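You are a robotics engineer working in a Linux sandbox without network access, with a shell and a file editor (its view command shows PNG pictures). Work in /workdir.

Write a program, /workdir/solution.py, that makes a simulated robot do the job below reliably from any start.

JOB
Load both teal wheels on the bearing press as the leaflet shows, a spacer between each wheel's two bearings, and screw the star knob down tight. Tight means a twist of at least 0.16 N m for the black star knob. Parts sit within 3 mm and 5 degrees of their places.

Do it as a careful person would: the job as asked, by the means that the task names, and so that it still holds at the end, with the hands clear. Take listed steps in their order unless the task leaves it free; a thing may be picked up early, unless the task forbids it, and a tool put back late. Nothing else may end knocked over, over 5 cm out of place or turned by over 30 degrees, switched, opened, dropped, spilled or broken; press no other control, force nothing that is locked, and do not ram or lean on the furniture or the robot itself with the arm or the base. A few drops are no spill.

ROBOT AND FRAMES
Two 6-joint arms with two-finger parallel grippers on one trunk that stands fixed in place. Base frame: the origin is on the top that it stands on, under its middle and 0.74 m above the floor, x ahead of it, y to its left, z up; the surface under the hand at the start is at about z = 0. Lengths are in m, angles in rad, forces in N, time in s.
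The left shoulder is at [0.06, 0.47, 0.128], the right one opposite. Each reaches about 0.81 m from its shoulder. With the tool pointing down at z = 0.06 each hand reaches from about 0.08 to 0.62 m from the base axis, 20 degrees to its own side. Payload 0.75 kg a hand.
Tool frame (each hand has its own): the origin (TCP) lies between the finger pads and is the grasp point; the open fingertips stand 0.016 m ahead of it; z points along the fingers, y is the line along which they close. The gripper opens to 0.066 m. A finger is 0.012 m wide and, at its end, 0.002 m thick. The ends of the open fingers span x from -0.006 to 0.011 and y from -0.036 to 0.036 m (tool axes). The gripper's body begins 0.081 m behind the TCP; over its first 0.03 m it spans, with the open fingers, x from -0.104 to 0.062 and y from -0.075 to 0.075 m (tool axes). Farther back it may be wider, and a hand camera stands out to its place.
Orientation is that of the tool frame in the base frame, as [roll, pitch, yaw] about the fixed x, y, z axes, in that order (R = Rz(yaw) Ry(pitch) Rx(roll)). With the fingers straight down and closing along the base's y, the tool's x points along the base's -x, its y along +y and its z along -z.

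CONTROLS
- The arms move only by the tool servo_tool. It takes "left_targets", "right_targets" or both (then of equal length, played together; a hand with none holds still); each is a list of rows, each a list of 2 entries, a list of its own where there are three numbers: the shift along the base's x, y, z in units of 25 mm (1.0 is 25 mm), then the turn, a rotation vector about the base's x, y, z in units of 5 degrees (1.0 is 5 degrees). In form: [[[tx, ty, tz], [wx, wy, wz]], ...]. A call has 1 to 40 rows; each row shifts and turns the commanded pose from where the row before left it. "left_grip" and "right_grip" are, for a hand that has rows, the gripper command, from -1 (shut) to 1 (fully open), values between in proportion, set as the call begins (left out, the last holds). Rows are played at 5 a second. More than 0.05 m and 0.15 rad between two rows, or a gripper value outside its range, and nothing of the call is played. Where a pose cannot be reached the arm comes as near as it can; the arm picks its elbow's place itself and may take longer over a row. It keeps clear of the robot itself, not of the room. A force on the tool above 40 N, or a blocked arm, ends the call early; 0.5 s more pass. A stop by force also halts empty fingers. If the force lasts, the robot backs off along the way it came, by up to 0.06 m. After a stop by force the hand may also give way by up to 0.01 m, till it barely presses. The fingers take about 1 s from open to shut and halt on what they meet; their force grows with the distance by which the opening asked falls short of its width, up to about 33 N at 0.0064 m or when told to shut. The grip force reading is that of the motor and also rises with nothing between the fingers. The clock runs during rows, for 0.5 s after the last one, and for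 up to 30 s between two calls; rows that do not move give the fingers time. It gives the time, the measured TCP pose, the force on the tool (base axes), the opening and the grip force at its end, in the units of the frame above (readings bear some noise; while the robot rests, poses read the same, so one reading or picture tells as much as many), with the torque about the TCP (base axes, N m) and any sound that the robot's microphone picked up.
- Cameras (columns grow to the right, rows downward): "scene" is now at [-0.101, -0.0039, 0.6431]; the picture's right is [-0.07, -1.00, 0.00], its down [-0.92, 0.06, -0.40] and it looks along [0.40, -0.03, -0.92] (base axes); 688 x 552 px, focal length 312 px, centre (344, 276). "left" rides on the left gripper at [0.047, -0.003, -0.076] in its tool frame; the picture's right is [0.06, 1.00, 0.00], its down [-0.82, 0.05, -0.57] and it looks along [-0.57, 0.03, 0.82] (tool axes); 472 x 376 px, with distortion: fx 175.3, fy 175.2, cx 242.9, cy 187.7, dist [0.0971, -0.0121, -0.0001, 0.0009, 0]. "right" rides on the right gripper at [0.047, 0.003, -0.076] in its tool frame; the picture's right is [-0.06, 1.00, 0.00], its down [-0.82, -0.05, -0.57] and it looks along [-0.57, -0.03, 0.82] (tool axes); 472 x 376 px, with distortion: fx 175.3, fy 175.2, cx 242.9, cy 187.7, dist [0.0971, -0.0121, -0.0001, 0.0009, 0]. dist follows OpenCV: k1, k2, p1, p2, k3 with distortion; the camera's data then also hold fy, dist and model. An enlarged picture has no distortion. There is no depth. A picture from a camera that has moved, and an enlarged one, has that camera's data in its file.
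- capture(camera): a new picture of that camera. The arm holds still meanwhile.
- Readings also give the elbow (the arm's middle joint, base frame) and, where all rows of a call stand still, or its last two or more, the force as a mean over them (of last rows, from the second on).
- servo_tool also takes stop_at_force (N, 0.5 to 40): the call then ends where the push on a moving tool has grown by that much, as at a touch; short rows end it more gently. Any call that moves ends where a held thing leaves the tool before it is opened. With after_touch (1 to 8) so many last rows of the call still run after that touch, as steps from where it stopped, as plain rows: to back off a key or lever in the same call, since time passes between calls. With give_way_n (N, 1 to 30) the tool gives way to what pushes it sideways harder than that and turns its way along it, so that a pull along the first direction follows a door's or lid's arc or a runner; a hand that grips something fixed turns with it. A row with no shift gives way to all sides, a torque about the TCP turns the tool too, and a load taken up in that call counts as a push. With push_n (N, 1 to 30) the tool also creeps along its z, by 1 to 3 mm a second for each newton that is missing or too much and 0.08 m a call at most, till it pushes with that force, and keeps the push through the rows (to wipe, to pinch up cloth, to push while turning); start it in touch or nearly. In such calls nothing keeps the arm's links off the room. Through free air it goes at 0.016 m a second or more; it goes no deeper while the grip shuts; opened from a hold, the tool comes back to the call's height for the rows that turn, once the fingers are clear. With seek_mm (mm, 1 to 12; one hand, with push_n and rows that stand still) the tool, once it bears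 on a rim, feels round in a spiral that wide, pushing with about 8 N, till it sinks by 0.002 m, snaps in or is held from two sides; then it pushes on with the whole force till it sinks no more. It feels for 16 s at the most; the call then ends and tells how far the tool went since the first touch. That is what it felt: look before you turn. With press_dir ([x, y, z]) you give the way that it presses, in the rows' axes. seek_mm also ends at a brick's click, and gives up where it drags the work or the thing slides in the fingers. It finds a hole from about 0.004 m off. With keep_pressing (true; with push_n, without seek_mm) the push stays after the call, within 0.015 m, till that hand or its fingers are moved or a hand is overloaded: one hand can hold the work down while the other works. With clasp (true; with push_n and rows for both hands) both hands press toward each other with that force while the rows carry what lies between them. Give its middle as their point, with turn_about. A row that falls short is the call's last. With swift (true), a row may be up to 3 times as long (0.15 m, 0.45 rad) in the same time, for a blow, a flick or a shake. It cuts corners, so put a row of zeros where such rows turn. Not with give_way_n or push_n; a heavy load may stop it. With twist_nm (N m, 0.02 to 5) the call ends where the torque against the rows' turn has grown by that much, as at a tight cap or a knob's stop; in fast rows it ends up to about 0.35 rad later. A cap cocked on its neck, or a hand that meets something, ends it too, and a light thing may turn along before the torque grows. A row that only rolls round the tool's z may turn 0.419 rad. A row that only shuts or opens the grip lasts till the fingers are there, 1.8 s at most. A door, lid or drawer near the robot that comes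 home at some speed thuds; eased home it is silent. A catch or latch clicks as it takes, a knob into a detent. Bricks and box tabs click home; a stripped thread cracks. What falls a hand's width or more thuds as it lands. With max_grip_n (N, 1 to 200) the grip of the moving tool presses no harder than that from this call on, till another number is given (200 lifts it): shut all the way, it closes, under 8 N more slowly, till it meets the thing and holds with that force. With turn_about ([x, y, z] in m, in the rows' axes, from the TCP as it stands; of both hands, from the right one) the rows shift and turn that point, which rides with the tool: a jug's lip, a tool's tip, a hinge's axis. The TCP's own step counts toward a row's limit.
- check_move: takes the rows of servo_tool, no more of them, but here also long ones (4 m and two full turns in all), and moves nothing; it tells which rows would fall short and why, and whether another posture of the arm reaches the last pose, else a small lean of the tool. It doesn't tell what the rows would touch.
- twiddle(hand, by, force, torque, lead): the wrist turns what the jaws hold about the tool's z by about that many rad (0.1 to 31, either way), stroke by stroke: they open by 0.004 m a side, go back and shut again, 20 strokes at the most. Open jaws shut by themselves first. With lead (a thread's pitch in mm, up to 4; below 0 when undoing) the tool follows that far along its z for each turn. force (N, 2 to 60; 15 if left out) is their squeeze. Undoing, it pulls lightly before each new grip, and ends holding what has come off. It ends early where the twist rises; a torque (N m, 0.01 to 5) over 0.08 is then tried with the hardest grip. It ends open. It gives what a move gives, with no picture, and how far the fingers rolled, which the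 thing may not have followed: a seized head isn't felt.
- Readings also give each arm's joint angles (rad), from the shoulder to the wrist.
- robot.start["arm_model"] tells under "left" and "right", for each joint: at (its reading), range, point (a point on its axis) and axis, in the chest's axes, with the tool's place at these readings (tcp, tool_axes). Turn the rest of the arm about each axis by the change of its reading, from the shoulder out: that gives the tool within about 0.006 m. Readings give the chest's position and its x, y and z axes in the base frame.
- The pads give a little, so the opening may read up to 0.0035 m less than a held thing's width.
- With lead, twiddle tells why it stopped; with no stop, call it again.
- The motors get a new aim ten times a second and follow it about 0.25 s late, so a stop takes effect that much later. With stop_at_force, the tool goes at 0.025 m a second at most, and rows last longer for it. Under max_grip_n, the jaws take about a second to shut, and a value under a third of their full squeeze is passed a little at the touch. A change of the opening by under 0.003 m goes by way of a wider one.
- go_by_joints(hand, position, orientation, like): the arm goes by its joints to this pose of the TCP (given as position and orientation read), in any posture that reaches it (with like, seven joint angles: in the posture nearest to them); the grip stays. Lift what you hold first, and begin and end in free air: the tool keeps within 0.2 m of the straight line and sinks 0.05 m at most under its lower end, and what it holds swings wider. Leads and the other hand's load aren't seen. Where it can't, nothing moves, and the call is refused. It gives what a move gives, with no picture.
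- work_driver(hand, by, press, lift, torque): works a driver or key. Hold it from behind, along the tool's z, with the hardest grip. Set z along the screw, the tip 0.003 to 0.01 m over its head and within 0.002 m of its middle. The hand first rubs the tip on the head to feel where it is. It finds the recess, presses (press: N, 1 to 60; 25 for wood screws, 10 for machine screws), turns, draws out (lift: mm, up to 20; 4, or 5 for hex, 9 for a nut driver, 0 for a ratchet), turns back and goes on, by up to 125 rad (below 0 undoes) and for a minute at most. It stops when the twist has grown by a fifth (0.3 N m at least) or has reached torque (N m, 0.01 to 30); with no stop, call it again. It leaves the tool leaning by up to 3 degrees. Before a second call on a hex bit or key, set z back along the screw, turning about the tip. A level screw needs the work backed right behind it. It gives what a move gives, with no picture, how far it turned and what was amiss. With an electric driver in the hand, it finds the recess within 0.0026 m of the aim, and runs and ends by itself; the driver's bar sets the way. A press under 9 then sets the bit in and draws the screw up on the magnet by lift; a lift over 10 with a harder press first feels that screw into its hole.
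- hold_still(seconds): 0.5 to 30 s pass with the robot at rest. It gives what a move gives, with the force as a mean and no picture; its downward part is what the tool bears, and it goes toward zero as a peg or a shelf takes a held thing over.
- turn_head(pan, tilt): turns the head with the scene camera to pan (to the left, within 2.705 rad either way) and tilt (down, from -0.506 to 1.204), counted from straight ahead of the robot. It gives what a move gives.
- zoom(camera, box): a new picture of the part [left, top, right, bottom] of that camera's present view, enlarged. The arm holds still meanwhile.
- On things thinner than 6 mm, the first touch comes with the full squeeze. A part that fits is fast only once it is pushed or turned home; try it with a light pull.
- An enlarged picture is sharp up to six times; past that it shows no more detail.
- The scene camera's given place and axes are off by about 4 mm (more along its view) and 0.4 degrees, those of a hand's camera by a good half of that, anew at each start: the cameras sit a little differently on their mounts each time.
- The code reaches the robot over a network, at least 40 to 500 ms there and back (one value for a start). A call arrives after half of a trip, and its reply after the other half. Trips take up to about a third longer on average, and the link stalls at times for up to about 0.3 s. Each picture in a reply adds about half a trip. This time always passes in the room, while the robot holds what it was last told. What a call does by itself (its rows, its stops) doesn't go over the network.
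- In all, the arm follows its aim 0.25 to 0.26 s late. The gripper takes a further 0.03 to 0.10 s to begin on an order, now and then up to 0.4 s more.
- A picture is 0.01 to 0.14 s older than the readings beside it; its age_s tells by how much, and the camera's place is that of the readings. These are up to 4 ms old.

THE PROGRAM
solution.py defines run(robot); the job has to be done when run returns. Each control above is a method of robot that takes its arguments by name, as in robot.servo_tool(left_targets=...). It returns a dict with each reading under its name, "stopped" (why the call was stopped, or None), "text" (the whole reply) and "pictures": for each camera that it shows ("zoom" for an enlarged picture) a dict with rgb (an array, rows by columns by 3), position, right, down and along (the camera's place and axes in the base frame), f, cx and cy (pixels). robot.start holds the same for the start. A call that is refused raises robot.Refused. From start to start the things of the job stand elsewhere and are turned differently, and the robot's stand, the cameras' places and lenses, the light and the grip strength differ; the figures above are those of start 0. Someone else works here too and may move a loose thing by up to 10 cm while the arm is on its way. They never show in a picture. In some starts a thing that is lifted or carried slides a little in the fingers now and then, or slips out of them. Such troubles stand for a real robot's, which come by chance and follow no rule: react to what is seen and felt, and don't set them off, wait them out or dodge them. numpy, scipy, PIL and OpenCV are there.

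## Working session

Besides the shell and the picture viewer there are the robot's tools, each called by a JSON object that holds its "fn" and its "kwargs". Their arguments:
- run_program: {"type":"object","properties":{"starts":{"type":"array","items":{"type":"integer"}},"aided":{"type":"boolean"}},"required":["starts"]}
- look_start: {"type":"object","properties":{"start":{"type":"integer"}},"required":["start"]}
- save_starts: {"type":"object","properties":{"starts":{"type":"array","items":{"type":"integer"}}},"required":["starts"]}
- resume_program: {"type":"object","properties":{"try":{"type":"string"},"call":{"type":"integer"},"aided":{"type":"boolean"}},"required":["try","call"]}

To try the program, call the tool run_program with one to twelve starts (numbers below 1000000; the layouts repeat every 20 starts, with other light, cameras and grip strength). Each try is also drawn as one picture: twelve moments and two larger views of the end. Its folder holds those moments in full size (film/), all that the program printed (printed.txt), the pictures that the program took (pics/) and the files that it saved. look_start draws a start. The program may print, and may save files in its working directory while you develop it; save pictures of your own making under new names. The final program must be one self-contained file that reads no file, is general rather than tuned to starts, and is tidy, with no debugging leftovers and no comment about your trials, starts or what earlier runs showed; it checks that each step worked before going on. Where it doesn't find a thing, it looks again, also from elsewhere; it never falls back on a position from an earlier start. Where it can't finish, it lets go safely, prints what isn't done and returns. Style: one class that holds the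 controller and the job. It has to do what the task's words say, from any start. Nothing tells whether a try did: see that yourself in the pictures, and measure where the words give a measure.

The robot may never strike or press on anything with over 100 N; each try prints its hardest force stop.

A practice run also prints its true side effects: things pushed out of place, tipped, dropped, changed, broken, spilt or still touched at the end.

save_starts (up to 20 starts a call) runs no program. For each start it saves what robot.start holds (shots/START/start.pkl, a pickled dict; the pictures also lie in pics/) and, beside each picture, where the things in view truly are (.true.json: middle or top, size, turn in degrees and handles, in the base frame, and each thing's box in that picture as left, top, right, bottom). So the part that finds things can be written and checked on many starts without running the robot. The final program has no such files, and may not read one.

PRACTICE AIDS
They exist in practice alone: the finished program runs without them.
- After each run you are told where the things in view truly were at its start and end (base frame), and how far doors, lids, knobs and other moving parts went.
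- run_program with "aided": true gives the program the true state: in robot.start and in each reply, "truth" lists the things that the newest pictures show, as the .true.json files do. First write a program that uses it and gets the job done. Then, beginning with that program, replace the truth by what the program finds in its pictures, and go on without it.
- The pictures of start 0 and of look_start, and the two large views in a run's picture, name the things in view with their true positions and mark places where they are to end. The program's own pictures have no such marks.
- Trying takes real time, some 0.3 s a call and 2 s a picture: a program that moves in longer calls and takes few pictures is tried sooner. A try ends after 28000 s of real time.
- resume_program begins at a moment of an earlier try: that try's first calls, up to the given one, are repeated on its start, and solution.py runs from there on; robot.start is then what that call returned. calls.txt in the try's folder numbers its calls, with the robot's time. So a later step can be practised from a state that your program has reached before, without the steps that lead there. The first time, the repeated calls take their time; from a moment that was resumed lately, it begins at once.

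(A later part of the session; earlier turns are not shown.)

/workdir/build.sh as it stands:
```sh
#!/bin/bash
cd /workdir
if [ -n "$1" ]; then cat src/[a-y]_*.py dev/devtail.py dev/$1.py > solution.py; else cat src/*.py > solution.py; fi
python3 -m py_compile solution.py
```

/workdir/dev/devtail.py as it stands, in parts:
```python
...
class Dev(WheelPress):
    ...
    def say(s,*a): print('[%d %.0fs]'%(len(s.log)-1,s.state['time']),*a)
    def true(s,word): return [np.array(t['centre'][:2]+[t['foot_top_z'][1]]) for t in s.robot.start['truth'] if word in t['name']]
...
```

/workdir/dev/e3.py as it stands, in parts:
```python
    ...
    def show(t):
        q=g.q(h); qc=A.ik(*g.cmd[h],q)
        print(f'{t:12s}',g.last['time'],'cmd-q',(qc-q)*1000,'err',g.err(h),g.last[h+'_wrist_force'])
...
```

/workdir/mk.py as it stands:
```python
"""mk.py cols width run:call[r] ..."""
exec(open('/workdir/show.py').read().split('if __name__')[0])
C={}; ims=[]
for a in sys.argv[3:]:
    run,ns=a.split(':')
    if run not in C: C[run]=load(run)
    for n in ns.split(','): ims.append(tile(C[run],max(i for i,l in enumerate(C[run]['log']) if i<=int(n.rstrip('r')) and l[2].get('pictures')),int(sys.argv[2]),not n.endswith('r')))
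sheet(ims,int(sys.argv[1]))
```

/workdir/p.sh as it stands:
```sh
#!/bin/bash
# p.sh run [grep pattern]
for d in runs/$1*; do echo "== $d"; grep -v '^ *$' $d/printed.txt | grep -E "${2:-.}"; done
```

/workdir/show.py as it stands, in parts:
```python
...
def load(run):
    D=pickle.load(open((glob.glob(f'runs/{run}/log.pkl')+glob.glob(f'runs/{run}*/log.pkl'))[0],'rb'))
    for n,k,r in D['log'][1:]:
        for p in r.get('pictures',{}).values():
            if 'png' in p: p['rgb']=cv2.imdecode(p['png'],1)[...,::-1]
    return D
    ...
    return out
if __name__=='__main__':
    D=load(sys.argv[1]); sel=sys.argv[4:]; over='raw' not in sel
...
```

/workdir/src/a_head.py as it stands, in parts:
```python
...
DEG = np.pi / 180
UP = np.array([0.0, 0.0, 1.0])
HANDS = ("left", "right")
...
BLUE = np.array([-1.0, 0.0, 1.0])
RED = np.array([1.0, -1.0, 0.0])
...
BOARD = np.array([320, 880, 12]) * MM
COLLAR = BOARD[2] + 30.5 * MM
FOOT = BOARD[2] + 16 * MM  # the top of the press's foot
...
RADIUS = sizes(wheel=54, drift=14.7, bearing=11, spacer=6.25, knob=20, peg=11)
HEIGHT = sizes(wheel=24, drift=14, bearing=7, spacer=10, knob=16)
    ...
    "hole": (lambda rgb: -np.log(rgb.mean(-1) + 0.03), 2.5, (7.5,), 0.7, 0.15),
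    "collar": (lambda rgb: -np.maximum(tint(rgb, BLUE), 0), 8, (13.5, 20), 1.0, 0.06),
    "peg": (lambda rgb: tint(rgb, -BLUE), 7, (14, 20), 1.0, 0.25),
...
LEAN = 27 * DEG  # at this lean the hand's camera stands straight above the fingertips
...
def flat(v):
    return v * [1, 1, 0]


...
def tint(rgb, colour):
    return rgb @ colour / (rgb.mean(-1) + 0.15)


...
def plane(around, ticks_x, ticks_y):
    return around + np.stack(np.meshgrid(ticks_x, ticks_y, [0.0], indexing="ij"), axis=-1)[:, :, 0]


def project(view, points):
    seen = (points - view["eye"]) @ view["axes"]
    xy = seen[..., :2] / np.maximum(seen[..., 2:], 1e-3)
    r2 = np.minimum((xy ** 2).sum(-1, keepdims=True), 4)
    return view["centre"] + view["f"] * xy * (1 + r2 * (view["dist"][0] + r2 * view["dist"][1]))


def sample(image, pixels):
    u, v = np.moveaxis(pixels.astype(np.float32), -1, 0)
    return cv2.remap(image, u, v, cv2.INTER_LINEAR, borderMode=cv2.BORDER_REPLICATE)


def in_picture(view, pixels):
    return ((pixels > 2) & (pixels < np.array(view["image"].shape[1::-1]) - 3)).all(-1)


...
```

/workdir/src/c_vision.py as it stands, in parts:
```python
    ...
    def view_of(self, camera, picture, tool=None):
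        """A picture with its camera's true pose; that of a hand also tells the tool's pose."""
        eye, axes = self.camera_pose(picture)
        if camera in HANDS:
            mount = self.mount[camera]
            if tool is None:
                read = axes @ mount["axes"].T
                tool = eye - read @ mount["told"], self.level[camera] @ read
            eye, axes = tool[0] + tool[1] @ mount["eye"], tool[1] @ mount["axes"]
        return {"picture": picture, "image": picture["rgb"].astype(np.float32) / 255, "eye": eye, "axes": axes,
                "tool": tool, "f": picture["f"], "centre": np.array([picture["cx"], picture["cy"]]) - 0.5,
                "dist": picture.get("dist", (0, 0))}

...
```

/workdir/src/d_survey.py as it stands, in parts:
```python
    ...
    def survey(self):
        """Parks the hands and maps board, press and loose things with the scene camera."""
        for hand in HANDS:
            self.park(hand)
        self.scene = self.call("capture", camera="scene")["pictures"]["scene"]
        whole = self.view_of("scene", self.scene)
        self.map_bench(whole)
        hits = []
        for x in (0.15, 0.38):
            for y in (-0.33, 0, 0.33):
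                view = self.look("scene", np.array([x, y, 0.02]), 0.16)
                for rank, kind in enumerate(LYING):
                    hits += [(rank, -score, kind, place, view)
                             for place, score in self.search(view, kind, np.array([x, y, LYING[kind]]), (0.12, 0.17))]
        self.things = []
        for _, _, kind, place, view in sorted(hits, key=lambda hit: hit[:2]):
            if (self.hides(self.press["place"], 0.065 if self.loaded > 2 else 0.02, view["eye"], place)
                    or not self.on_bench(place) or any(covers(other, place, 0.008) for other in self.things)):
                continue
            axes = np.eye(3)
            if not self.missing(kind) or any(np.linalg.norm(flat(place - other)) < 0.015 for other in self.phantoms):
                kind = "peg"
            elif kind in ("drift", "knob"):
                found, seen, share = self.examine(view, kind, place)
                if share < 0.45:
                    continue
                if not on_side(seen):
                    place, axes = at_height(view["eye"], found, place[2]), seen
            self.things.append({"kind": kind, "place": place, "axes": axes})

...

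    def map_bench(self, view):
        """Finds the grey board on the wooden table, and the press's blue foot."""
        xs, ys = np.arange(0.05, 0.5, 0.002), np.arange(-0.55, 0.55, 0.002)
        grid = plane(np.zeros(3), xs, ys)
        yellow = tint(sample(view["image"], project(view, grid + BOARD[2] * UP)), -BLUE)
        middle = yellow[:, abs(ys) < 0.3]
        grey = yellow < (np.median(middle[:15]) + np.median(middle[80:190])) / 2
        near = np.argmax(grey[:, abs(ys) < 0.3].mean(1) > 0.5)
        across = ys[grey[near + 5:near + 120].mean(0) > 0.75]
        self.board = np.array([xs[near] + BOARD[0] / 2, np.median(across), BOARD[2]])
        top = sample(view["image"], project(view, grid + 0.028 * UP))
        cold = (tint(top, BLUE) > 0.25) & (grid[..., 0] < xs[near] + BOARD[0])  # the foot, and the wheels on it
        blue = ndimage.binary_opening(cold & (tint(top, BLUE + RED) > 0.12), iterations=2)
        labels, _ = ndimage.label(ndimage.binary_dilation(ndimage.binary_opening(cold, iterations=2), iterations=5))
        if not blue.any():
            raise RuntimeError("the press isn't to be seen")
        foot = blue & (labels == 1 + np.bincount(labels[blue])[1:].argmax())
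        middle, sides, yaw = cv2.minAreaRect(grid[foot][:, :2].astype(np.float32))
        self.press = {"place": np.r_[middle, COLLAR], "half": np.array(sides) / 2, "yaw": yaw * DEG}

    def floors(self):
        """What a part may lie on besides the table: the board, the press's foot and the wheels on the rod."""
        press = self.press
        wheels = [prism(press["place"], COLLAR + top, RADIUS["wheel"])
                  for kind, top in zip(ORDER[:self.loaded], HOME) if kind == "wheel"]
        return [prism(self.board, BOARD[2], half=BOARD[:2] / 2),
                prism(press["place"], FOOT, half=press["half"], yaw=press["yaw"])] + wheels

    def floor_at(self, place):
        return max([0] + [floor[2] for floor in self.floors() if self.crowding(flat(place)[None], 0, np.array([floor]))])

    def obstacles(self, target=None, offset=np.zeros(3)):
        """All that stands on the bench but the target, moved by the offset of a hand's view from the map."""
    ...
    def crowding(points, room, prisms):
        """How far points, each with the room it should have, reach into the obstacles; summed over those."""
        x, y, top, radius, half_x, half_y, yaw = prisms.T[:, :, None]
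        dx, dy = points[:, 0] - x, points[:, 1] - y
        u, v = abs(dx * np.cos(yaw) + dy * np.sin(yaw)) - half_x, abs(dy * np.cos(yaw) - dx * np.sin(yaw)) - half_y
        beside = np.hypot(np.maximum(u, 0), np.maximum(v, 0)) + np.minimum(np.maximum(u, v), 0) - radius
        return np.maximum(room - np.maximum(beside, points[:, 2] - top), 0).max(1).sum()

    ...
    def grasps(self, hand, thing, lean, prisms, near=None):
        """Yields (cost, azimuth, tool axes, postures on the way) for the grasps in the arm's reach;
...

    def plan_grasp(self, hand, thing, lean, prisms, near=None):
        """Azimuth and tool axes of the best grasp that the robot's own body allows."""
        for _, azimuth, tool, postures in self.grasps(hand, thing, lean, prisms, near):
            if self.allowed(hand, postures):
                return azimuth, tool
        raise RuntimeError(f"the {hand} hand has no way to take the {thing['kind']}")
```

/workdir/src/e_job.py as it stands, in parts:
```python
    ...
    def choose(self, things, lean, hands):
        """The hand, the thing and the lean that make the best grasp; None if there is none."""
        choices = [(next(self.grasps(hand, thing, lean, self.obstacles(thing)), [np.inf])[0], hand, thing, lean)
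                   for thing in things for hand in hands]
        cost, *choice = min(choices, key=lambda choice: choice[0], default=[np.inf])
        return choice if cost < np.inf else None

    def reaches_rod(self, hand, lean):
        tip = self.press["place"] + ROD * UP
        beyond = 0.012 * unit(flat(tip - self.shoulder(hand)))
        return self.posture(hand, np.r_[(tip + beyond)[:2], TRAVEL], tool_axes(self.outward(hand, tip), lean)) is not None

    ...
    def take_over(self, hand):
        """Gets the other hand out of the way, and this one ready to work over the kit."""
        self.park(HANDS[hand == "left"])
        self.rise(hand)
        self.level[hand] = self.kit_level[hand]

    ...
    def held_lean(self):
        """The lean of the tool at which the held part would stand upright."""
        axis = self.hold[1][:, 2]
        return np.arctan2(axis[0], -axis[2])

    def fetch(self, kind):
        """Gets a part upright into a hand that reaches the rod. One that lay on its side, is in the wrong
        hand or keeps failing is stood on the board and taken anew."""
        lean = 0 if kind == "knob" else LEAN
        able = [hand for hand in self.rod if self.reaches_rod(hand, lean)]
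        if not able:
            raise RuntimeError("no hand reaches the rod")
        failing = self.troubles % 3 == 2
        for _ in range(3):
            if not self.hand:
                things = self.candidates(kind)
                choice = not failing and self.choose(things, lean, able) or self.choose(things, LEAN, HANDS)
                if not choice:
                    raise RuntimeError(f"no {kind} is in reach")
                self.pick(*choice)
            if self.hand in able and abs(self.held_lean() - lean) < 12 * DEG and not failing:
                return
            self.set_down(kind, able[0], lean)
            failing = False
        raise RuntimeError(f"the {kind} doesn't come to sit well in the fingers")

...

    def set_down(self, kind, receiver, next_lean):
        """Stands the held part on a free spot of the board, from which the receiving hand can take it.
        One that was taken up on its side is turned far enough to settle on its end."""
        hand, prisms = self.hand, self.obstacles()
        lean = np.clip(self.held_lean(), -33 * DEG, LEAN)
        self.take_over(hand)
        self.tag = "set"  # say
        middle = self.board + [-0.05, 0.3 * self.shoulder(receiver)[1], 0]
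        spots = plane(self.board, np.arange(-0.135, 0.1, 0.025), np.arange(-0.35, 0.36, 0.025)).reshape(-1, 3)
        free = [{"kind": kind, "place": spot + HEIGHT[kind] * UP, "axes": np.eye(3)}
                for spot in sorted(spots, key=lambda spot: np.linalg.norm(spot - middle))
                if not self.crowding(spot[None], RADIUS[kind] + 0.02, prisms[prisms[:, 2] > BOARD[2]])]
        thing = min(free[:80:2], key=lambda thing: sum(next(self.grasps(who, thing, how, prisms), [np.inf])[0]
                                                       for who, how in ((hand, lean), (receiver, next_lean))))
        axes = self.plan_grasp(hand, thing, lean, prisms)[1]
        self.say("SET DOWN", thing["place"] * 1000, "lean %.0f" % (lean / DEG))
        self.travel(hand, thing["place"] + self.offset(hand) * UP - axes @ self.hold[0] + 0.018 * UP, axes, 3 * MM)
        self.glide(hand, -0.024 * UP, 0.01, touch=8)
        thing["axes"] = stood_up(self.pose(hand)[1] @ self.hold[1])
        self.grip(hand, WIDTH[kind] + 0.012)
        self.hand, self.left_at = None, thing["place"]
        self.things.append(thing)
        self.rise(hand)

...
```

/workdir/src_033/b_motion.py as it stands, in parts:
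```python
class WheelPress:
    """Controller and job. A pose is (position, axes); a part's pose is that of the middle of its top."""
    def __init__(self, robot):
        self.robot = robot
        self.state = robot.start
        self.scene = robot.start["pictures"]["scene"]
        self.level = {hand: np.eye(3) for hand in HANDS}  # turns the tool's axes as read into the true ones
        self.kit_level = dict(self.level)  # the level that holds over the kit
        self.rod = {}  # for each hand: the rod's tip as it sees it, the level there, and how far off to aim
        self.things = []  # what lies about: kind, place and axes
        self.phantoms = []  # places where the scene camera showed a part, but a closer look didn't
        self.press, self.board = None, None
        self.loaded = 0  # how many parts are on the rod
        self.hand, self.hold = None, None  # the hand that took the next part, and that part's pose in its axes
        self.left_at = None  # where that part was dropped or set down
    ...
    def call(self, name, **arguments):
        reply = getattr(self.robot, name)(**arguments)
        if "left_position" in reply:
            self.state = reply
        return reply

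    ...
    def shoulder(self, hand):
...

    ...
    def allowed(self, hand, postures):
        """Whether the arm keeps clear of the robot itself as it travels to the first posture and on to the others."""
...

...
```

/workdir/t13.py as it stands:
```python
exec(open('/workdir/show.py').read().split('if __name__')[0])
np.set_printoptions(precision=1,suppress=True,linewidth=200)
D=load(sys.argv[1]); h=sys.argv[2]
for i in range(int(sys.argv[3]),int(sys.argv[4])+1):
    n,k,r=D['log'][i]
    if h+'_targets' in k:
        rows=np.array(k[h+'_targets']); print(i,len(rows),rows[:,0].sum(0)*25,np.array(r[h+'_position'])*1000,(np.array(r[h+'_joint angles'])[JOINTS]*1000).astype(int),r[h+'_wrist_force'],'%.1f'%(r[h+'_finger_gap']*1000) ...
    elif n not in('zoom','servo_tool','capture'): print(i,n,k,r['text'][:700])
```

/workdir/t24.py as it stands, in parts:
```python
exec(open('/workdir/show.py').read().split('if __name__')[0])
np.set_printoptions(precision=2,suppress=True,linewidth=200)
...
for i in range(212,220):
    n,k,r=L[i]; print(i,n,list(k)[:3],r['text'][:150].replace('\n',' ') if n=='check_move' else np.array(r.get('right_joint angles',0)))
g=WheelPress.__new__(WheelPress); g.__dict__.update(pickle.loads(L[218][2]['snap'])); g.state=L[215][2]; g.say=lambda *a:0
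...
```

```bash
cd /workdir && cat > t25.py <<'E'
exec(open('/workdir/show.py').read().split('if __name__')[0])
np.set_printoptions(precision=2,suppress=True,linewidth=200)
D=load(sys.argv[1]); L=D['log']; n=int(sys.argv[2])
for i in range(n-3,n+3):
    nm,k,r=L[i]; print(i,nm,list(k)[:3],r['text'][:300].replace('\n',' ') if nm=='check_move' else '')
g=WheelPress.__new__(WheelPress); g.__dict__.update(pickle.loads(L[n][2]['snap'])); g.state=[l[2] for l in L[:n+1] if 'left_position' in l[2]][-1]; g.say=lambda *a:0
print([ (h,g.reaches_rod(h,0),g.reaches_rod(h,LEAN)) for h in HANDS], list(g.rod), g.press, g.board)
hand=g.hand; kind='knob'; prisms=g.obstacles(); lean=np.clip(g.held_lean(),-33*DEG,LEAN); receiver='left'
middle = g.board + [-0.05, 0.3 * g.shoulder(receiver)[1], 0]
spots = plane(g.board, np.arange(-0.135, 0.1, 0.025), np.arange(-0.35, 0.36, 0.025)).reshape(-1, 3)
free = [{"kind": kind, "place": spot + HEIGHT[kind] * UP, "axes": np.eye(3)} for spot in sorted(spots, key=lambda spot: np.linalg.norm(spot - middle)) if not g.crowding(spot[None], RADIUS[kind] + 0.02, prisms[prisms[:, 2] > BOARD[2]])]
print(len(free))
R=[]
for i,t in enumerate(free[:160]):
    c=[next(g.grasps(who,t,how,prisms),[np.inf,0])[:2] for who,how in((hand,lean),(receiver,0))]
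    if c[0][0]+c[1][0]<np.inf: R.append((c[0][0]+c[1][0],i,t['place'],np.array(c)))
for r in sorted(R,key=lambda r:r[0])[:14]: print(r[1],r[2]*1000,r[3].ravel())
E
python3 t25.py 035_start170 426; python3 t25.py 035_start179 394; ./p.sh 035_start162 | sed -n '1,45p' | cut -c1-160
```

```text
423 servo_tool ['right_targets', 'right_grip'] 
424 servo_tool ['right_targets'] 
425 zoom ['camera', 'box'] 
426 servo_tool ['right_targets'] 
427 servo_tool ['right_targets'] 
428 capture ['camera'] 
[('left', True, True), ('right', False, True)] ['left', 'right'] {'place': array([0.29, 0.03, 0.04]), 'half': array([0.07, 0.06]), 'yaw': 1.5707963267948966} [0.36 0.02 0.01]
124
391 servo_tool ['right_targets', 'right_grip'] 
392 servo_tool ['right_targets'] 
393 zoom ['camera', 'box'] 
394 servo_tool ['right_targets'] 
395 servo_tool ['right_targets'] 
396 capture ['camera'] 
[('left', True, True), ('right', False, True)] ['left', 'right'] {'place': array([0.28, 0.03, 0.04]), 'half': array([0.07, 0.06]), 'yaw': 1.5707963267948966} [0.35 0.03 0.01]
122
== runs/035_start162
[13 21s] survey [313.75  38.13  42.5 ] wh[378 240] wh[ 380 -176] dr[ 280 -359] dr[157 262] be[256 219] be[ 256 -157] be[256 160] be[256 -97] sp[ 256 -216] sp[25
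[17 32s]   tip [ 1.9 -1.6] 0.73
Step 1: the rod isn't to be seen.
[20 36s] TROUBLE the rod isn't to be seen
[28 40s] survey [313.92  38.07  42.5 ] wh[378 240] wh[ 380 -176] dr[ 280 -359] dr[157 262] be[ 256 -157] be[256 219] be[256 160] be[256 -97] sp[ 256 -216] sp[25
[32 51s]   tip [ 1.8 -1.4] 0.73
[32 51s]   tip [11.2 12.9] 0.13
Step 1: the rod isn't to be seen.
[35 56s] TROUBLE the rod isn't to be seen
[43 60s] survey [314.13  38.32  42.5 ] wh[378 240] wh[ 380 -176] dr[ 280 -359] dr[157 262] be[ 256 -157] be[256 219] be[256 160] be[256 -97] sp[ 256 -216] sp[25
[47 72s]   tip [ 2.3 -1.8] 0.76
[50 76s]   tip [ 1.8 -1.2] 0.70
[50 76s] left rod [318.73  41.4  127.09] [-1.01 -1.34  0.  ]
[56 89s]   tip [1.6 1.4] 0.76
[56 89s]   tip [14.5  2. ] 0.14
[60 96s]   tip [0.9 1.1] 0.72
[60 96s]   tip [-6.1  5. ] 0.17
[60 96s] right rod [316.51  34.57 130.53] [ 0.84 -0.83  0.  ]
[60 96s] --- bearing left [256.2 219.6  29. ] tilt [0. 0.]
[65 110s]   examine bearing [260.29 226.88  29.54] tilt [-0.34 -0.09] 1.00
[66 110s]   az -23 False
[74 123s]   down [-0.78 -1.01  0.42]
[77 127s] held [0.19 0.04 0.61] [ 0.02 -0.05] 20.5
[79 129s] SET DOWN [304. 355.  19.] lean 27
  [82] STOP servo_tool stopped in row 10 (left hand): the force on the tool changed by as muc
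[84 163s] --- bearing left [304. 355.  19.] tilt [-0. -0.]
[88 168s]   examine bearing [303.59 353.84  18.82] tilt [0.22 0.26] 1.00
[89 168s]   az 3 False
Step 1: the bearing doesn't show where it should be.
[92 173s] TROUBLE the bearing doesn't show where it should be
[101 178s] survey [314.19  38.25  42.5 ] wh[378 240] wh[ 380 -176] dr[ 280 -359] dr[157 262] be[ 256 -157] be[256 160] be[256 -97] be[306 247] sp[ 256 -216] sp[
[101 178s] --- bearing left [306.8 247.8  29. ] tilt [0. 0.]
[105 189s]   examine bearing [316.14 258.64  19.17] tilt [ 1.64 -0.52] 1.00
[106 189s]   az -13 False
[112 198s]   down [ 0.17 -0.3   1.8 ]
[115 202s] held [-0.92  0.08  1.24] [ 0.3  -0.15] 20.7
[119 209s]   tip [1.4 1.3] 0.71
[122 214s]   tip [-0.4 -1. ] 0.46 off part [ -0.51  -0.87 -15.42]
[127 222s]   tip [0.  0.3] 0.40 off part [  0.24   1.47 -16.23]
[130 227s]   tip [0. 0.] 0.56 off part [  0.56  -0.09 -15.02]
[131 230s] entered 12.9 aim [-0.36  0.6 ]
[132 233s] release at 11.6 0
[137 241s]   tip [1.3 1.3] 0.75
[138 241s] on rod bearing [-0.01  0.24  1.11] 0.81 ray 0.6
```

```bash
cd /workdir && ./p.sh 035_start162 | sed -n '/--- wheel right/,/--- bearing/p' | cut -c1-160 | head -40; python3 t13.py 035_start162 right 384 396 | cut -c1-220; python3 mk.py 4 400 035_start162:17,20,32,35,47,50,88,92
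```

```text
[329 564s] --- wheel right [ 380. -176.   52.] tilt [0. 0.]
[333 571s]   examine wheel [ 379.45 -179.78   53.21] tilt [ 0.75 -0.79] 0.99
[338 578s]   examine wheel [ 381.59 -181.73   54.49] tilt [-0.5   0.45] 1.00
[339 578s]   az 0 False
[344 588s]   down [-0.99  0.48 -0.35]
[347 592s] held [-1.72 -0.18 -1.44] [-3.09  0.37] 31.3
[352 601s]   tip [-0.2  0.3] 0.47
[356 606s]   tip [-1.  -0.4] 0.36 off part [ -0.55   0.5  -30.72]
[360 610s]   tip [0.  0.5] 0.37 off part [  0.09   1.46 -30.41]
[366 619s]   tip [ 0.  -0.5] 0.40 off part [ -0.89   0.81 -34.59]
[370 624s]   tip [0.  0.1] 0.39 off part [ -0.34   0.92 -33.6 ]
[371 627s] entered 12.8 aim [-0.32 -0.62]
[372 629s] release at 3.1 0
[377 637s]   tip [1.  0.4] 0.65
[378 637s] on rod wheel [ 0.27  0.1  -1.63] 1.00 ray -0.8
[378 637s] --- bearing right [256.8 -97.8  29. ] tilt [0. 0.]
384 9 [ 36.4  20.5 -47.7] [ 247.7 -107.2   58.2] [ 1223   124  2094  -483   609 -2150] [0.7, 1.8, 3.7] 34.1 
386 8 [1.3 0.6 0. ] [ 250.  -106.8   57.4] [ 1220   129  2089  -485   609 -2149] [-0.1, 0.8, 3.8] 34.1 
387 8 [-0.6  0.1  0.5] [ 248.5 -106.7   58.2] [ 1222   126  2089  -478   614 -2155] [-0.2, 2.2, 4.5] 34.1 
389 7 [  0.    0.  -20.9] [ 248.1 -105.8   38.2] [ 1223   171  2112  -529   553 -2096] [0.1, 1.8, 2.6] 34.1 
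390 5 [0. 0. 0.] [ 247.8 -106.4   36.7] [ 1223   173  2112  -527   555 -2096] [0.1, -2.0, 2.9] 20.9 
391 8 [ 0.  0. 50.] [ 246.3 -110.7   73.8] [ 1225    94  2063  -435   695 -2211] [0.1, 0.1, -6.1] 20.8 
393 8 [ -0.   -0.  126.2] [ 248.5 -105.4  174.8] [ 1225   -31  1852  -326   997 -2374] [1.0, 1.4, 3.8] 0.2 stopped in row 8 (righ
394 14 [  79.4 -336.4   78.1] [ 330.8 -438.6  250.8] [  405  -499  2045  -414  1326 -2094] [4.8, 2.2, 2.4] 0.2 
```

View /workdir/m.png

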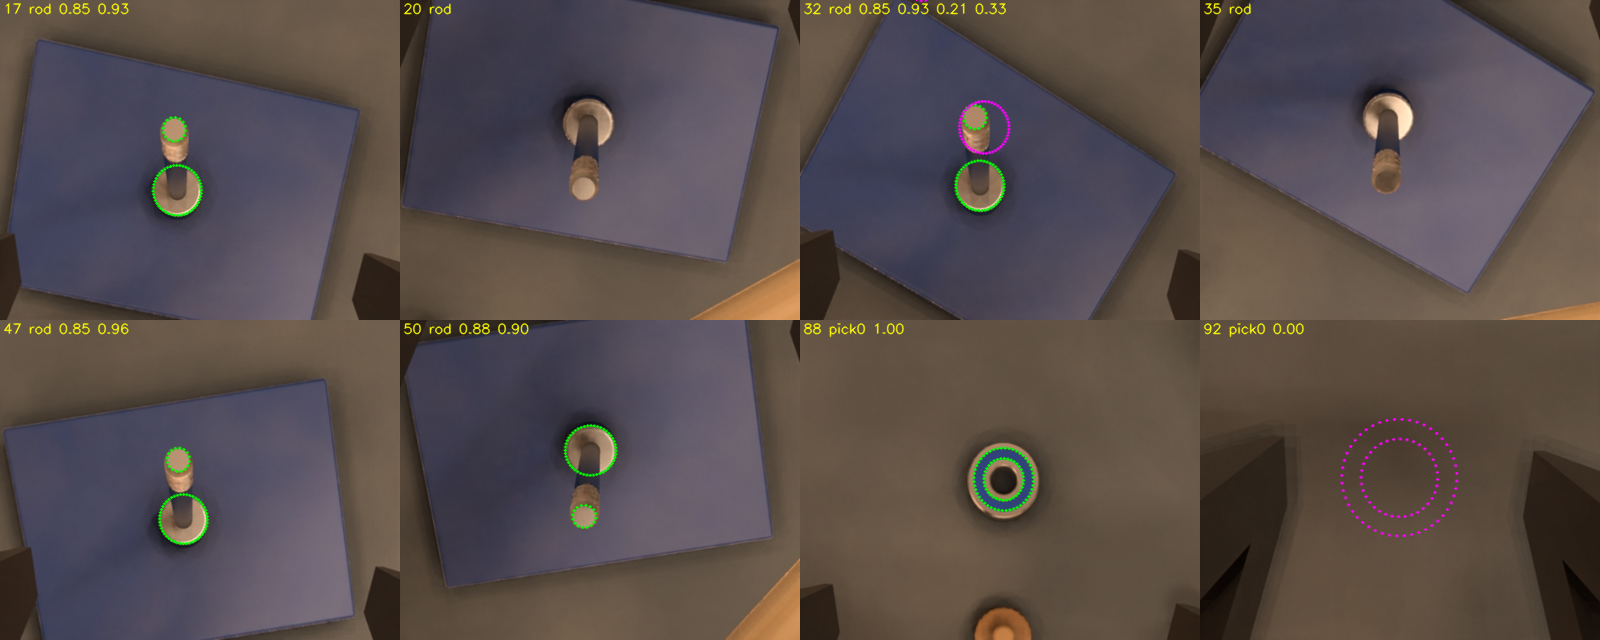

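```bash
cd /workdir && cat > t26.py <<'E'
exec(open('/workdir/show.py').read().split('if __name__')[0])
np.set_printoptions(precision=2,suppress=True,linewidth=200)
class R: pass
seen=set()
fs=[(f,pickle.load(open(f,'rb'))) for f in sorted(glob.glob('shots/*/start.pkl'))]
for f in sorted(glob.glob('runs/03[015]*/log.pkl')): fs.append((f,pickle.load(open(f,'rb'))['log'][0][2]))
for f,st in fs:
    r=R(); r.start=st; g=WheelPress(r); 
    try: g.map_bench(g.view_of('scene',g.scene))
    except Exception as e: print(f,e); continue
    grid=plane(g.board,np.linspace(-.14,.14,29),np.linspace(-.42,.42,85)); out=[]
    for c in ('scene','left','right'):
        v=g.view_of(c,st['pictures'][c]); px=project(v,grid); ok=in_picture(v,px)&(((grid-v['eye'])@v['axes'])[...,2]>.1)
        col=np.median(sample(v['image'],px)[ok],0); out.append('%4d %.2f %s'%(ok.sum(),col.mean(),col/col.mean()))
    print(f[:22].ljust(22),' | '.join(out))
E
python3 t26.py
```

```text
shots/0/start.pkl      2465 0.35 [1.02 1.02 0.96] | 1974 0.35 [0.99 1.03 0.98] | 1245 0.38 [1.03 1.02 0.95]
shots/1/start.pkl      2465 0.34 [1.01 1.03 0.96] | 2019 0.40 [0.95 1.05 1.  ] | 1585 0.36 [1.11 1.02 0.87]
shots/10/start.pkl     2465 0.33 [0.96 1.   1.04] | 1923 0.27 [0.98 0.99 1.03] | 1680 0.30 [0.95 1.   1.05]
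shots/11/start.pkl     2465 0.36 [0.97 1.02 1.01] | 2136 0.40 [0.91 1.02 1.06] | 1684 0.38 [0.96 1.01 1.03]
shots/12/start.pkl     2465 0.38 [0.96 1.01 1.03] | 1440 0.39 [1.   1.01 0.99] | 1411 0.38 [0.96 1.02 1.02]
shots/13/start.pkl     2465 0.28 [0.99 1.02 0.99] | 1985 0.29 [0.97 1.03 1.01] | 1738 0.31 [1.   1.01 0.99]
shots/14/start.pkl     2465 0.29 [0.97 1.03 1.  ] | 1905 0.28 [1.02 1.04 0.94] | 1392 0.37 [1.02 1.03 0.95]
shots/15/start.pkl     2465 0.26 [1.02 1.02 0.96] | 2009 0.30 [1.   1.02 0.98] | 1512 0.32 [1.01 1.02 0.97]
shots/16/start.pkl     2465 0.36 [1.   1.01 0.99] | 1629 0.36 [1.04 1.01 0.95] | 1420 0.31 [1.03 1.02 0.95]
shots/17/start.pkl     2465 0.27 [1.01 1.03 0.96] | 1899 0.30 [1.03 1.02 0.94] | 2098 0.26 [0.98 1.04 0.98]
shots/18/start.pkl     2465 0.29 [1.05 1.   0.95] | 1900 0.28 [0.93 1.02 1.05] | 1499 0.31 [1.   1.01 0.98]
shots/19/start.pkl     2465 0.38 [1.06 1.   0.94] | 2190 0.34 [0.99 1.02 0.99] | 2014 0.49 [1. 1. 1.]
shots/2/start.pkl      2465 0.26 [1.06 1.   0.93] | 2221 0.28 [1. 1. 1.] | 2010 0.19 [1.05 1.01 0.94]
shots/3/start.pkl      2465 0.35 [1.04 1.02 0.95] | 1960 0.42 [1.02 1.02 0.96] | 1557 0.40 [1.03 1.02 0.96]
shots/4/start.pkl      2465 0.32 [1.01 1.02 0.96] | 2014 0.33 [1.02 1.03 0.95] | 1642 0.32 [1.08 1.01 0.91]
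shots/5/start.pkl      2465 0.29 [0.96 1.03 1.01] | 2011 0.32 [0.96 1.03 1.01] | 1233 0.31 [0.98 1.02 1.  ]
shots/6/start.pkl      2465 0.30 [0.92 1.03 1.05] | 1916 0.36 [0.97 1.04 0.99] | 1608 0.39 [0.95 1.03 1.02]
shots/7/start.pkl      2465 0.33 [1.01 1.02 0.96] | 2163 0.40 [0.99 1.03 0.97] | 1850 0.39 [0.98 1.03 0.99]
shots/8/start.pkl      2465 0.31 [0.99 1.02 0.99] | 1554 0.29 [1.01 1.02 0.97] | 1463 0.33 [1.01 1.02 0.97]
shots/9/start.pkl      2465 0.29 [0.96 1.04 1.  ] | 2098 0.29 [1.02 1.03 0.95] | 1818 0.30 [1.04 1.03 0.93]
runs/031_start142/log. 2465 0.27 [1.02 1.01 0.96] | 1931 0.32 [1.03 1.02 0.96] | 2028 0.31 [1.02 1.02 0.95]
runs/031_start144/log. 2465 0.36 [0.98 1.02 1.  ] | 2002 0.39 [0.95 1.02 1.03] | 1634 0.36 [0.99 1.02 0.98]
runs/031_start154/log. 2465 0.33 [1.   1.01 0.99] | 1896 0.34 [0.99 1.02 0.99] | 1882 0.37 [0.93 1.02 1.05]
runs/031_start157/log. 2465 0.29 [0.96 1.02 1.02] | 1884 0.29 [0.97 1.02 1.01] | 1814 0.31 [1.   1.02 0.98]
runs/035_start162/log. 2465 0.35 [1.04 1.03 0.93] | 1943 0.33 [1.16 1.   0.83] | 2040 0.36 [0.97 1.03 1.  ]
runs/035_start165/log. 2465 0.33 [1.04 1.02 0.94] | 2038 0.34 [1.02 1.03 0.95] | 1654 0.38 [1.01 1.02 0.97]
runs/035_start170/log. 2465 0.33 [1.03 1.02 0.96] | 1926 0.32 [0.99 1.03 0.97] | 1737 0.32 [1.01 1.03 0.96]
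runs/035_start179/log. 2465 0.35 [1.   1.01 0.99] | 1854 0.39 [1.02 1.02 0.96] | 2004 0.40 [0.99 1.02 0.99]
```

```bash
cd /workdir && python3 - <<'E'
def sub(f,a,b):
    s=open(f).read(); assert s.count(a)==1,(f,a,s.count(a)); open(f,'w').write(s.replace(a,b))
sub('src/b_motion.py','''        self.level = {hand''','''        self.gain = {camera: np.ones(3, np.float32) for camera in ("scene", *HANDS)}  # makes the board a middling grey
        self.level = {hand''') if '        self.level = {hand' in open('src/b_motion.py').read() else sub('src/a_head.py','''        self.level = {hand''','''        self.gain = {camera: np.ones(3, np.float32) for camera in ("scene", *HANDS)}  # makes the board a middling grey
        self.level = {hand''')
sub('src/c_vision.py','''        return {"picture": picture, "image": picture["rgb"].astype(np.float32) / 255, "eye": eye, "axes": axes,
''','''        return {"picture": picture, "image": picture["rgb"] * (self.gain[camera] / 255), "eye": eye, "axes": axes,
''')
sub('src/d_survey.py','''        whole = self.view_of("scene", self.scene)
        self.map_bench(whole)
''','''        self.map_board(self.view_of("scene", self.scene))
        self.balance_colours()
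        self.map_press(self.view_of("scene", self.scene))
''')
s=open('src/d_survey.py').read()
a=s.index('    def map_bench'); b=s.index('    def floors')
s=s[:a]+'''    def map_board(self, view):
        """Finds the grey board on the wooden table."""
        xs, ys = np.arange(0.05, 0.5, 0.002), np.arange(-0.55, 0.55, 0.002)
        yellow = tint(sample(view["image"], project(view, plane(BOARD[2] * UP, xs, ys))), -BLUE)
        middle = yellow[:, abs(ys) < 0.3]
        grey = yellow < (np.median(middle[:15]) + np.median(middle[80:190])) / 2
        near = np.argmax(grey[:, abs(ys) < 0.3].mean(1) > 0.5)
        across = ys[grey[near + 5:near + 120].mean(0) > 0.75]
        self.board = np.array([xs[near] + BOARD[0] / 2, np.median(across), BOARD[2]])

    def balance_colours(self):
        """Takes each camera's colour cast and brightness from how it showed the board at the start."""
        grid = plane(self.board, np.arange(-0.14, 0.14, 0.01), np.arange(-0.42, 0.42, 0.01))
        for camera, gain in self.gain.items():
            view = self.view_of(camera, self.robot.start["pictures"][camera])
            pixels = project(view, grid)
            board = sample(view["image"], pixels)[in_picture(view, pixels)]
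            if len(board) > 300:
                gain *= 0.33 / np.median(board, axis=0)

    def map_press(self, view):
        """Finds the press by its blue foot."""
        grid = plane(self.board * [1, 1, 0] + FOOT * UP, *(np.arange(-side / 2, side / 2, 0.002) for side in BOARD[:2]))
        top = sample(view["image"], project(view, grid))
        cold = tint(top, BLUE) > 0.25  # the foot, and the wheels on it
        blue = ndimage.binary_opening(cold & (tint(top, BLUE + RED) > 0.12), iterations=2)
        labels, _ = ndimage.label(ndimage.binary_dilation(ndimage.binary_opening(cold, iterations=2), iterations=5))
        if not blue.any():
            raise RuntimeError("the press isn't to be seen")
        foot = blue & (labels == 1 + np.bincount(labels[blue])[1:].argmax())
        middle, sides, yaw = cv2.minAreaRect(grid[foot][:, :2].astype(np.float32))
        self.press = {"place": np.r_[middle, COLLAR], "half": np.array(sides) / 2, "yaw": yaw * DEG}

'''+s[b:]
s=s.replace('''self.board * [1, 1, 0] + FOOT''','''flat(self.board) + FOOT''')
open('src/d_survey.py','w').write(s)
sub('src/a_head.py','''-np.maximum(tint(rgb, BLUE), 0), 8''','''-np.maximum(tint(rgb, BLUE), -0.1), 8''')
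s=open('src/e_job.py').read()
a=s.index('    def set_down'); b=s.index('''        self.say("SET DOWN"''')
s=s[:a]+'''    def free_spots(self, kind, near):
        """Yields a part of a kind as it would stand on each free spot of board and table, nearest first."""
        prisms, room = self.obstacles(), RADIUS[kind] + 0.02
        spots = plane(np.zeros(3), np.arange(0.11, 0.45, 0.025), np.arange(-0.36, 0.37, 0.03)).reshape(-1, 3)
        for spot in sorted(spots, key=lambda spot: np.linalg.norm(spot - near)):
            floor = min(self.floor_at(spot - [room, 0, 0]), BOARD[2])
            if not self.crowding(spot[None], room, prisms[prisms[:, 2] > floor]):
                yield {"kind": kind, "place": spot + (floor + HEIGHT[kind]) * UP, "axes": np.eye(3)}

    def set_down(self, kind, receiver, next_lean):
        """Stands the held part on a free spot from which the receiving hand can take it.
        One that was taken up on its side is turned far enough to settle on its end."""
        hand, prisms = self.hand, self.obstacles()
        lean = np.clip(self.held_lean(), -33 * DEG, LEAN)
        self.take_over(hand)
        self.tag = "set"  # say
        choices = []
        for thing in self.free_spots(kind, [0.22, 0.22 * self.shoulder(hand)[1] + 0.32 * self.shoulder(receiver)[1], 0]):
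            cost = self.grasp_cost(hand, thing, lean, prisms) + self.grasp_cost(receiver, thing, next_lean, prisms)
            choices += [(cost, thing)] * bool(cost < np.inf)
            if len(choices) == 16:
                break
        for _, thing in sorted(choices, key=lambda choice: choice[0]):
            _, _, axes, postures = next(self.grasps(hand, thing, lean, prisms))
            if self.allowed(hand, postures):
                break
        else:
            raise RuntimeError(f"there is no place to set the {kind} down")
'''+s[b:]
open('src/e_job.py','w').write(s)
sub('src/e_job.py','''        choices = [(next(self.grasps(hand, thing, lean, self.obstacles(thing)), [np.inf])[0], hand, thing, lean)
                   for thing in things for hand in hands]
''','''        choices = [(self.grasp_cost(hand, thing, lean, self.obstacles(thing)), hand, thing, lean)
                   for thing in things for hand in hands]
''')
sub('src/d_survey.py','''    def plan_grasp(''','''    def grasp_cost(self, hand, thing, lean, prisms):
        return next(self.grasps(hand, thing, lean, prisms), [np.inf])[0]

    def plan_grasp(''')
sub('src/e_job.py','''        failing = self.troubles % 3 == 2
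''','''        failing = self.tried and self.troubles % 3 == 2
''')
E
grep -n "failing" src/*.py; cat > t27.py <<'E'
"""relay spots on all layouts, from the truth files"""
exec(open('/workdir/show.py').read().split('if __name__')[0])
import json,time
np.set_printoptions(precision=1,suppress=True,linewidth=200)
class R: pass
NAMES={'drift':'drift','knob':'knob','bearing':'sealed','spacer':'spacer','wheel':'stunt wheel'}
for lay in map(int,sys.argv[1:] or range(20)):
    r=R(); r.start=pickle.load(open(f'shots/{lay}/start.pkl','rb')); g=WheelPress(r); g.say=lambda *a:0
    g.map_board(g.view_of('scene',g.scene)); g.balance_colours()
    T=json.load(open(f'shots/{lay}/pics/000_scene.true.json')); T=T if isinstance(T,list) else T['things']
    P=[t for t in T if t['name']=='bearing press'][0]
    g.map_press(g.view_of('scene',g.scene)); seen=g.press['place'].copy(); g.press['place'][:2]=P['centre'][:2]
    print(lay,'press',np.array(P['centre'][:2])*1000,'seen off',(seen-g.press['place'])[:2]*1000,[(h,g.reaches_rod(h,0),g.reaches_rod(h,LEAN)) for h in HANDS])
    allt=[dict(kind=k,place=np.array(t['centre'])+HEIGHT[k]/2*UP,axes=np.eye(3)) for t in T for k,w in NAMES.items() if w in t['name']]
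    for loaded,kind in ((10,'knob'),(4,'drift'),(7,'wheel')):
        g.loaded=loaded; g.things=[dict(t,kind='peg' if loaded==10 else t['kind']) for t in allt]
        lean=0 if kind=='knob' else LEAN
        able=[h for h in HANDS if g.reaches_rod(h,lean)]
        if not able: print('  NO HAND',kind); continue
        for hand in HANDS:
            t0=time.time(); receiver=able[0]; prisms=g.obstacles(); choices=[]; n=0
            for thing in g.free_spots(kind, [0.22, 0.22 * g.shoulder(hand)[1] + 0.32 * g.shoulder(receiver)[1], 0]):
                cost = g.grasp_cost(hand, thing, LEAN, prisms) + g.grasp_cost(receiver, thing, lean, prisms); n+=1
                choices += [(cost, thing)] * bool(cost < np.inf)
                if len(choices) == 16: break
            b=min(choices,key=lambda c:c[0],default=None)
            print('   ',kind,hand,'->',receiver,len(choices),'of',n,'%.0fs'%(time.time()-t0),b and ('%.1f'%b[0],b[1]['place']*1000))
E
timeout 560 python3 t27.py 2 10 19 5 0
```

```text
src/e_job.py:108:        hand or keeps failing is stood on the board and taken anew."""
src/e_job.py:113:        failing = self.tried and self.troubles % 3 == 2
src/e_job.py:117:                choice = not failing and self.choose(things, lean, able) or self.choose(things, LEAN, HANDS)
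src/e_job.py:121:            if self.hand in able and abs(self.held_lean() - lean) < 12 * DEG and not failing:
src/e_job.py:124:            failing = False
2 press [317.  37.] seen off [-2.1  1.5] [('left', True, True), ('right', False, True)]
    knob left -> left 16 of 17 1s ('6.0', array([260., 360.,  28.]))
    knob right -> left 16 of 16 2s ('10.1', array([135., -30.,  16.]))
    drift left -> left 16 of 16 2s ('8.0', array([285., 330.,  26.]))
    drift right -> left 16 of 16 2s ('12.6', array([160.,  30.,  14.]))
    wheel left -> left 15 of 26 8s ('6.1', array([110., 180.,  24.]))
    wheel right -> left 10 of 26 6s ('11.0', array([ 110., -120.,   24.]))
10 press [301.  30.] seen off [-15.   3.] [('left', True, True), ('right', False, True)]
    knob left -> left 16 of 17 1s ('5.7', array([235., 360.,  28.]))
    knob right -> left 13 of 143 59s ('11.0', array([110.,  90.,  16.]))
    drift left -> left 16 of 16 1s ('7.9', array([235., 360.,  26.]))
    drift right -> left 16 of 22 14s ('12.9', array([110., 120.,  14.]))
    wheel left -> left 11 of 25 7s ('6.5', array([285., 360.,  36.]))
    wheel right -> left 6 of 25 6s ('11.2', array([110.,  90.,  24.]))
19 press [290.  28.] seen off [-6.  2.] [('left', True, True), ('right', False, True)]
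    knob left -> left 16 of 16 1s ('5.7', array([235., 360.,  28.]))
    knob right -> left 16 of 17 2s ('10.1', array([135., -30.,  16.]))
    drift left -> left 16 of 16 1s ('7.9', array([235., 360.,  26.]))
    drift right -> left 16 of 18 5s ('12.9', array([110., 120.,  14.]))
    wheel left -> left 16 of 18 1s ('5.5', array([110., 210.,  24.]))
    wheel right -> left 11 of 35 7s ('12.2', array([110.,   0.,  24.]))
5 press [251. -20.] seen off [-0.  4.] [('left', True, True), ('right', True, True)]
    knob left -> left 16 of 16 0s ('5.6', array([210., 300.,  28.]))
    knob right -> left 6 of 166 57s ('22.2', array([110., -60.,  16.]))
    drift left -> left 16 of 16 1s ('7.9', array([235., 360.,  26.]))
    drift right -> left 16 of 16 5s ('12.9', array([110., 120.,  14.]))
    wheel left -> left 16 of 16 0s ('5.8', array([235., 360.,  36.]))
    wheel right -> left 5 of 39 9s ('14.9', array([385.,   0.,  36.]))
0 press [251. -20.] seen off [ 3. -2.] [('left', True, True), ('right', True, True)]
    knob left -> left 16 of 16 0s ('5.8', array([285., 330.,  28.]))
    knob right -> left 9 of 161 55s ('22.2', array([110., -60.,  16.]))
    drift left -> left 16 of 16 1s ('7.9', array([235., 360.,  26.]))
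    drift right -> left 16 of 16 4s ('12.9', array([110., 120.,  14.]))
    wheel left -> left 16 of 16 1s ('5.8', array([235., 360.,  36.]))
    wheel right -> left 5 of 37 8s ('14.9', array([385.,   0.,  36.]))
```

```bash
cd /workdir && sed -i 's/hand or keeps failing is stood on the board and taken anew/hand or keeps failing is set down and taken anew/' src/e_job.py && ./build.sh x8
```

```text
(no output)
```

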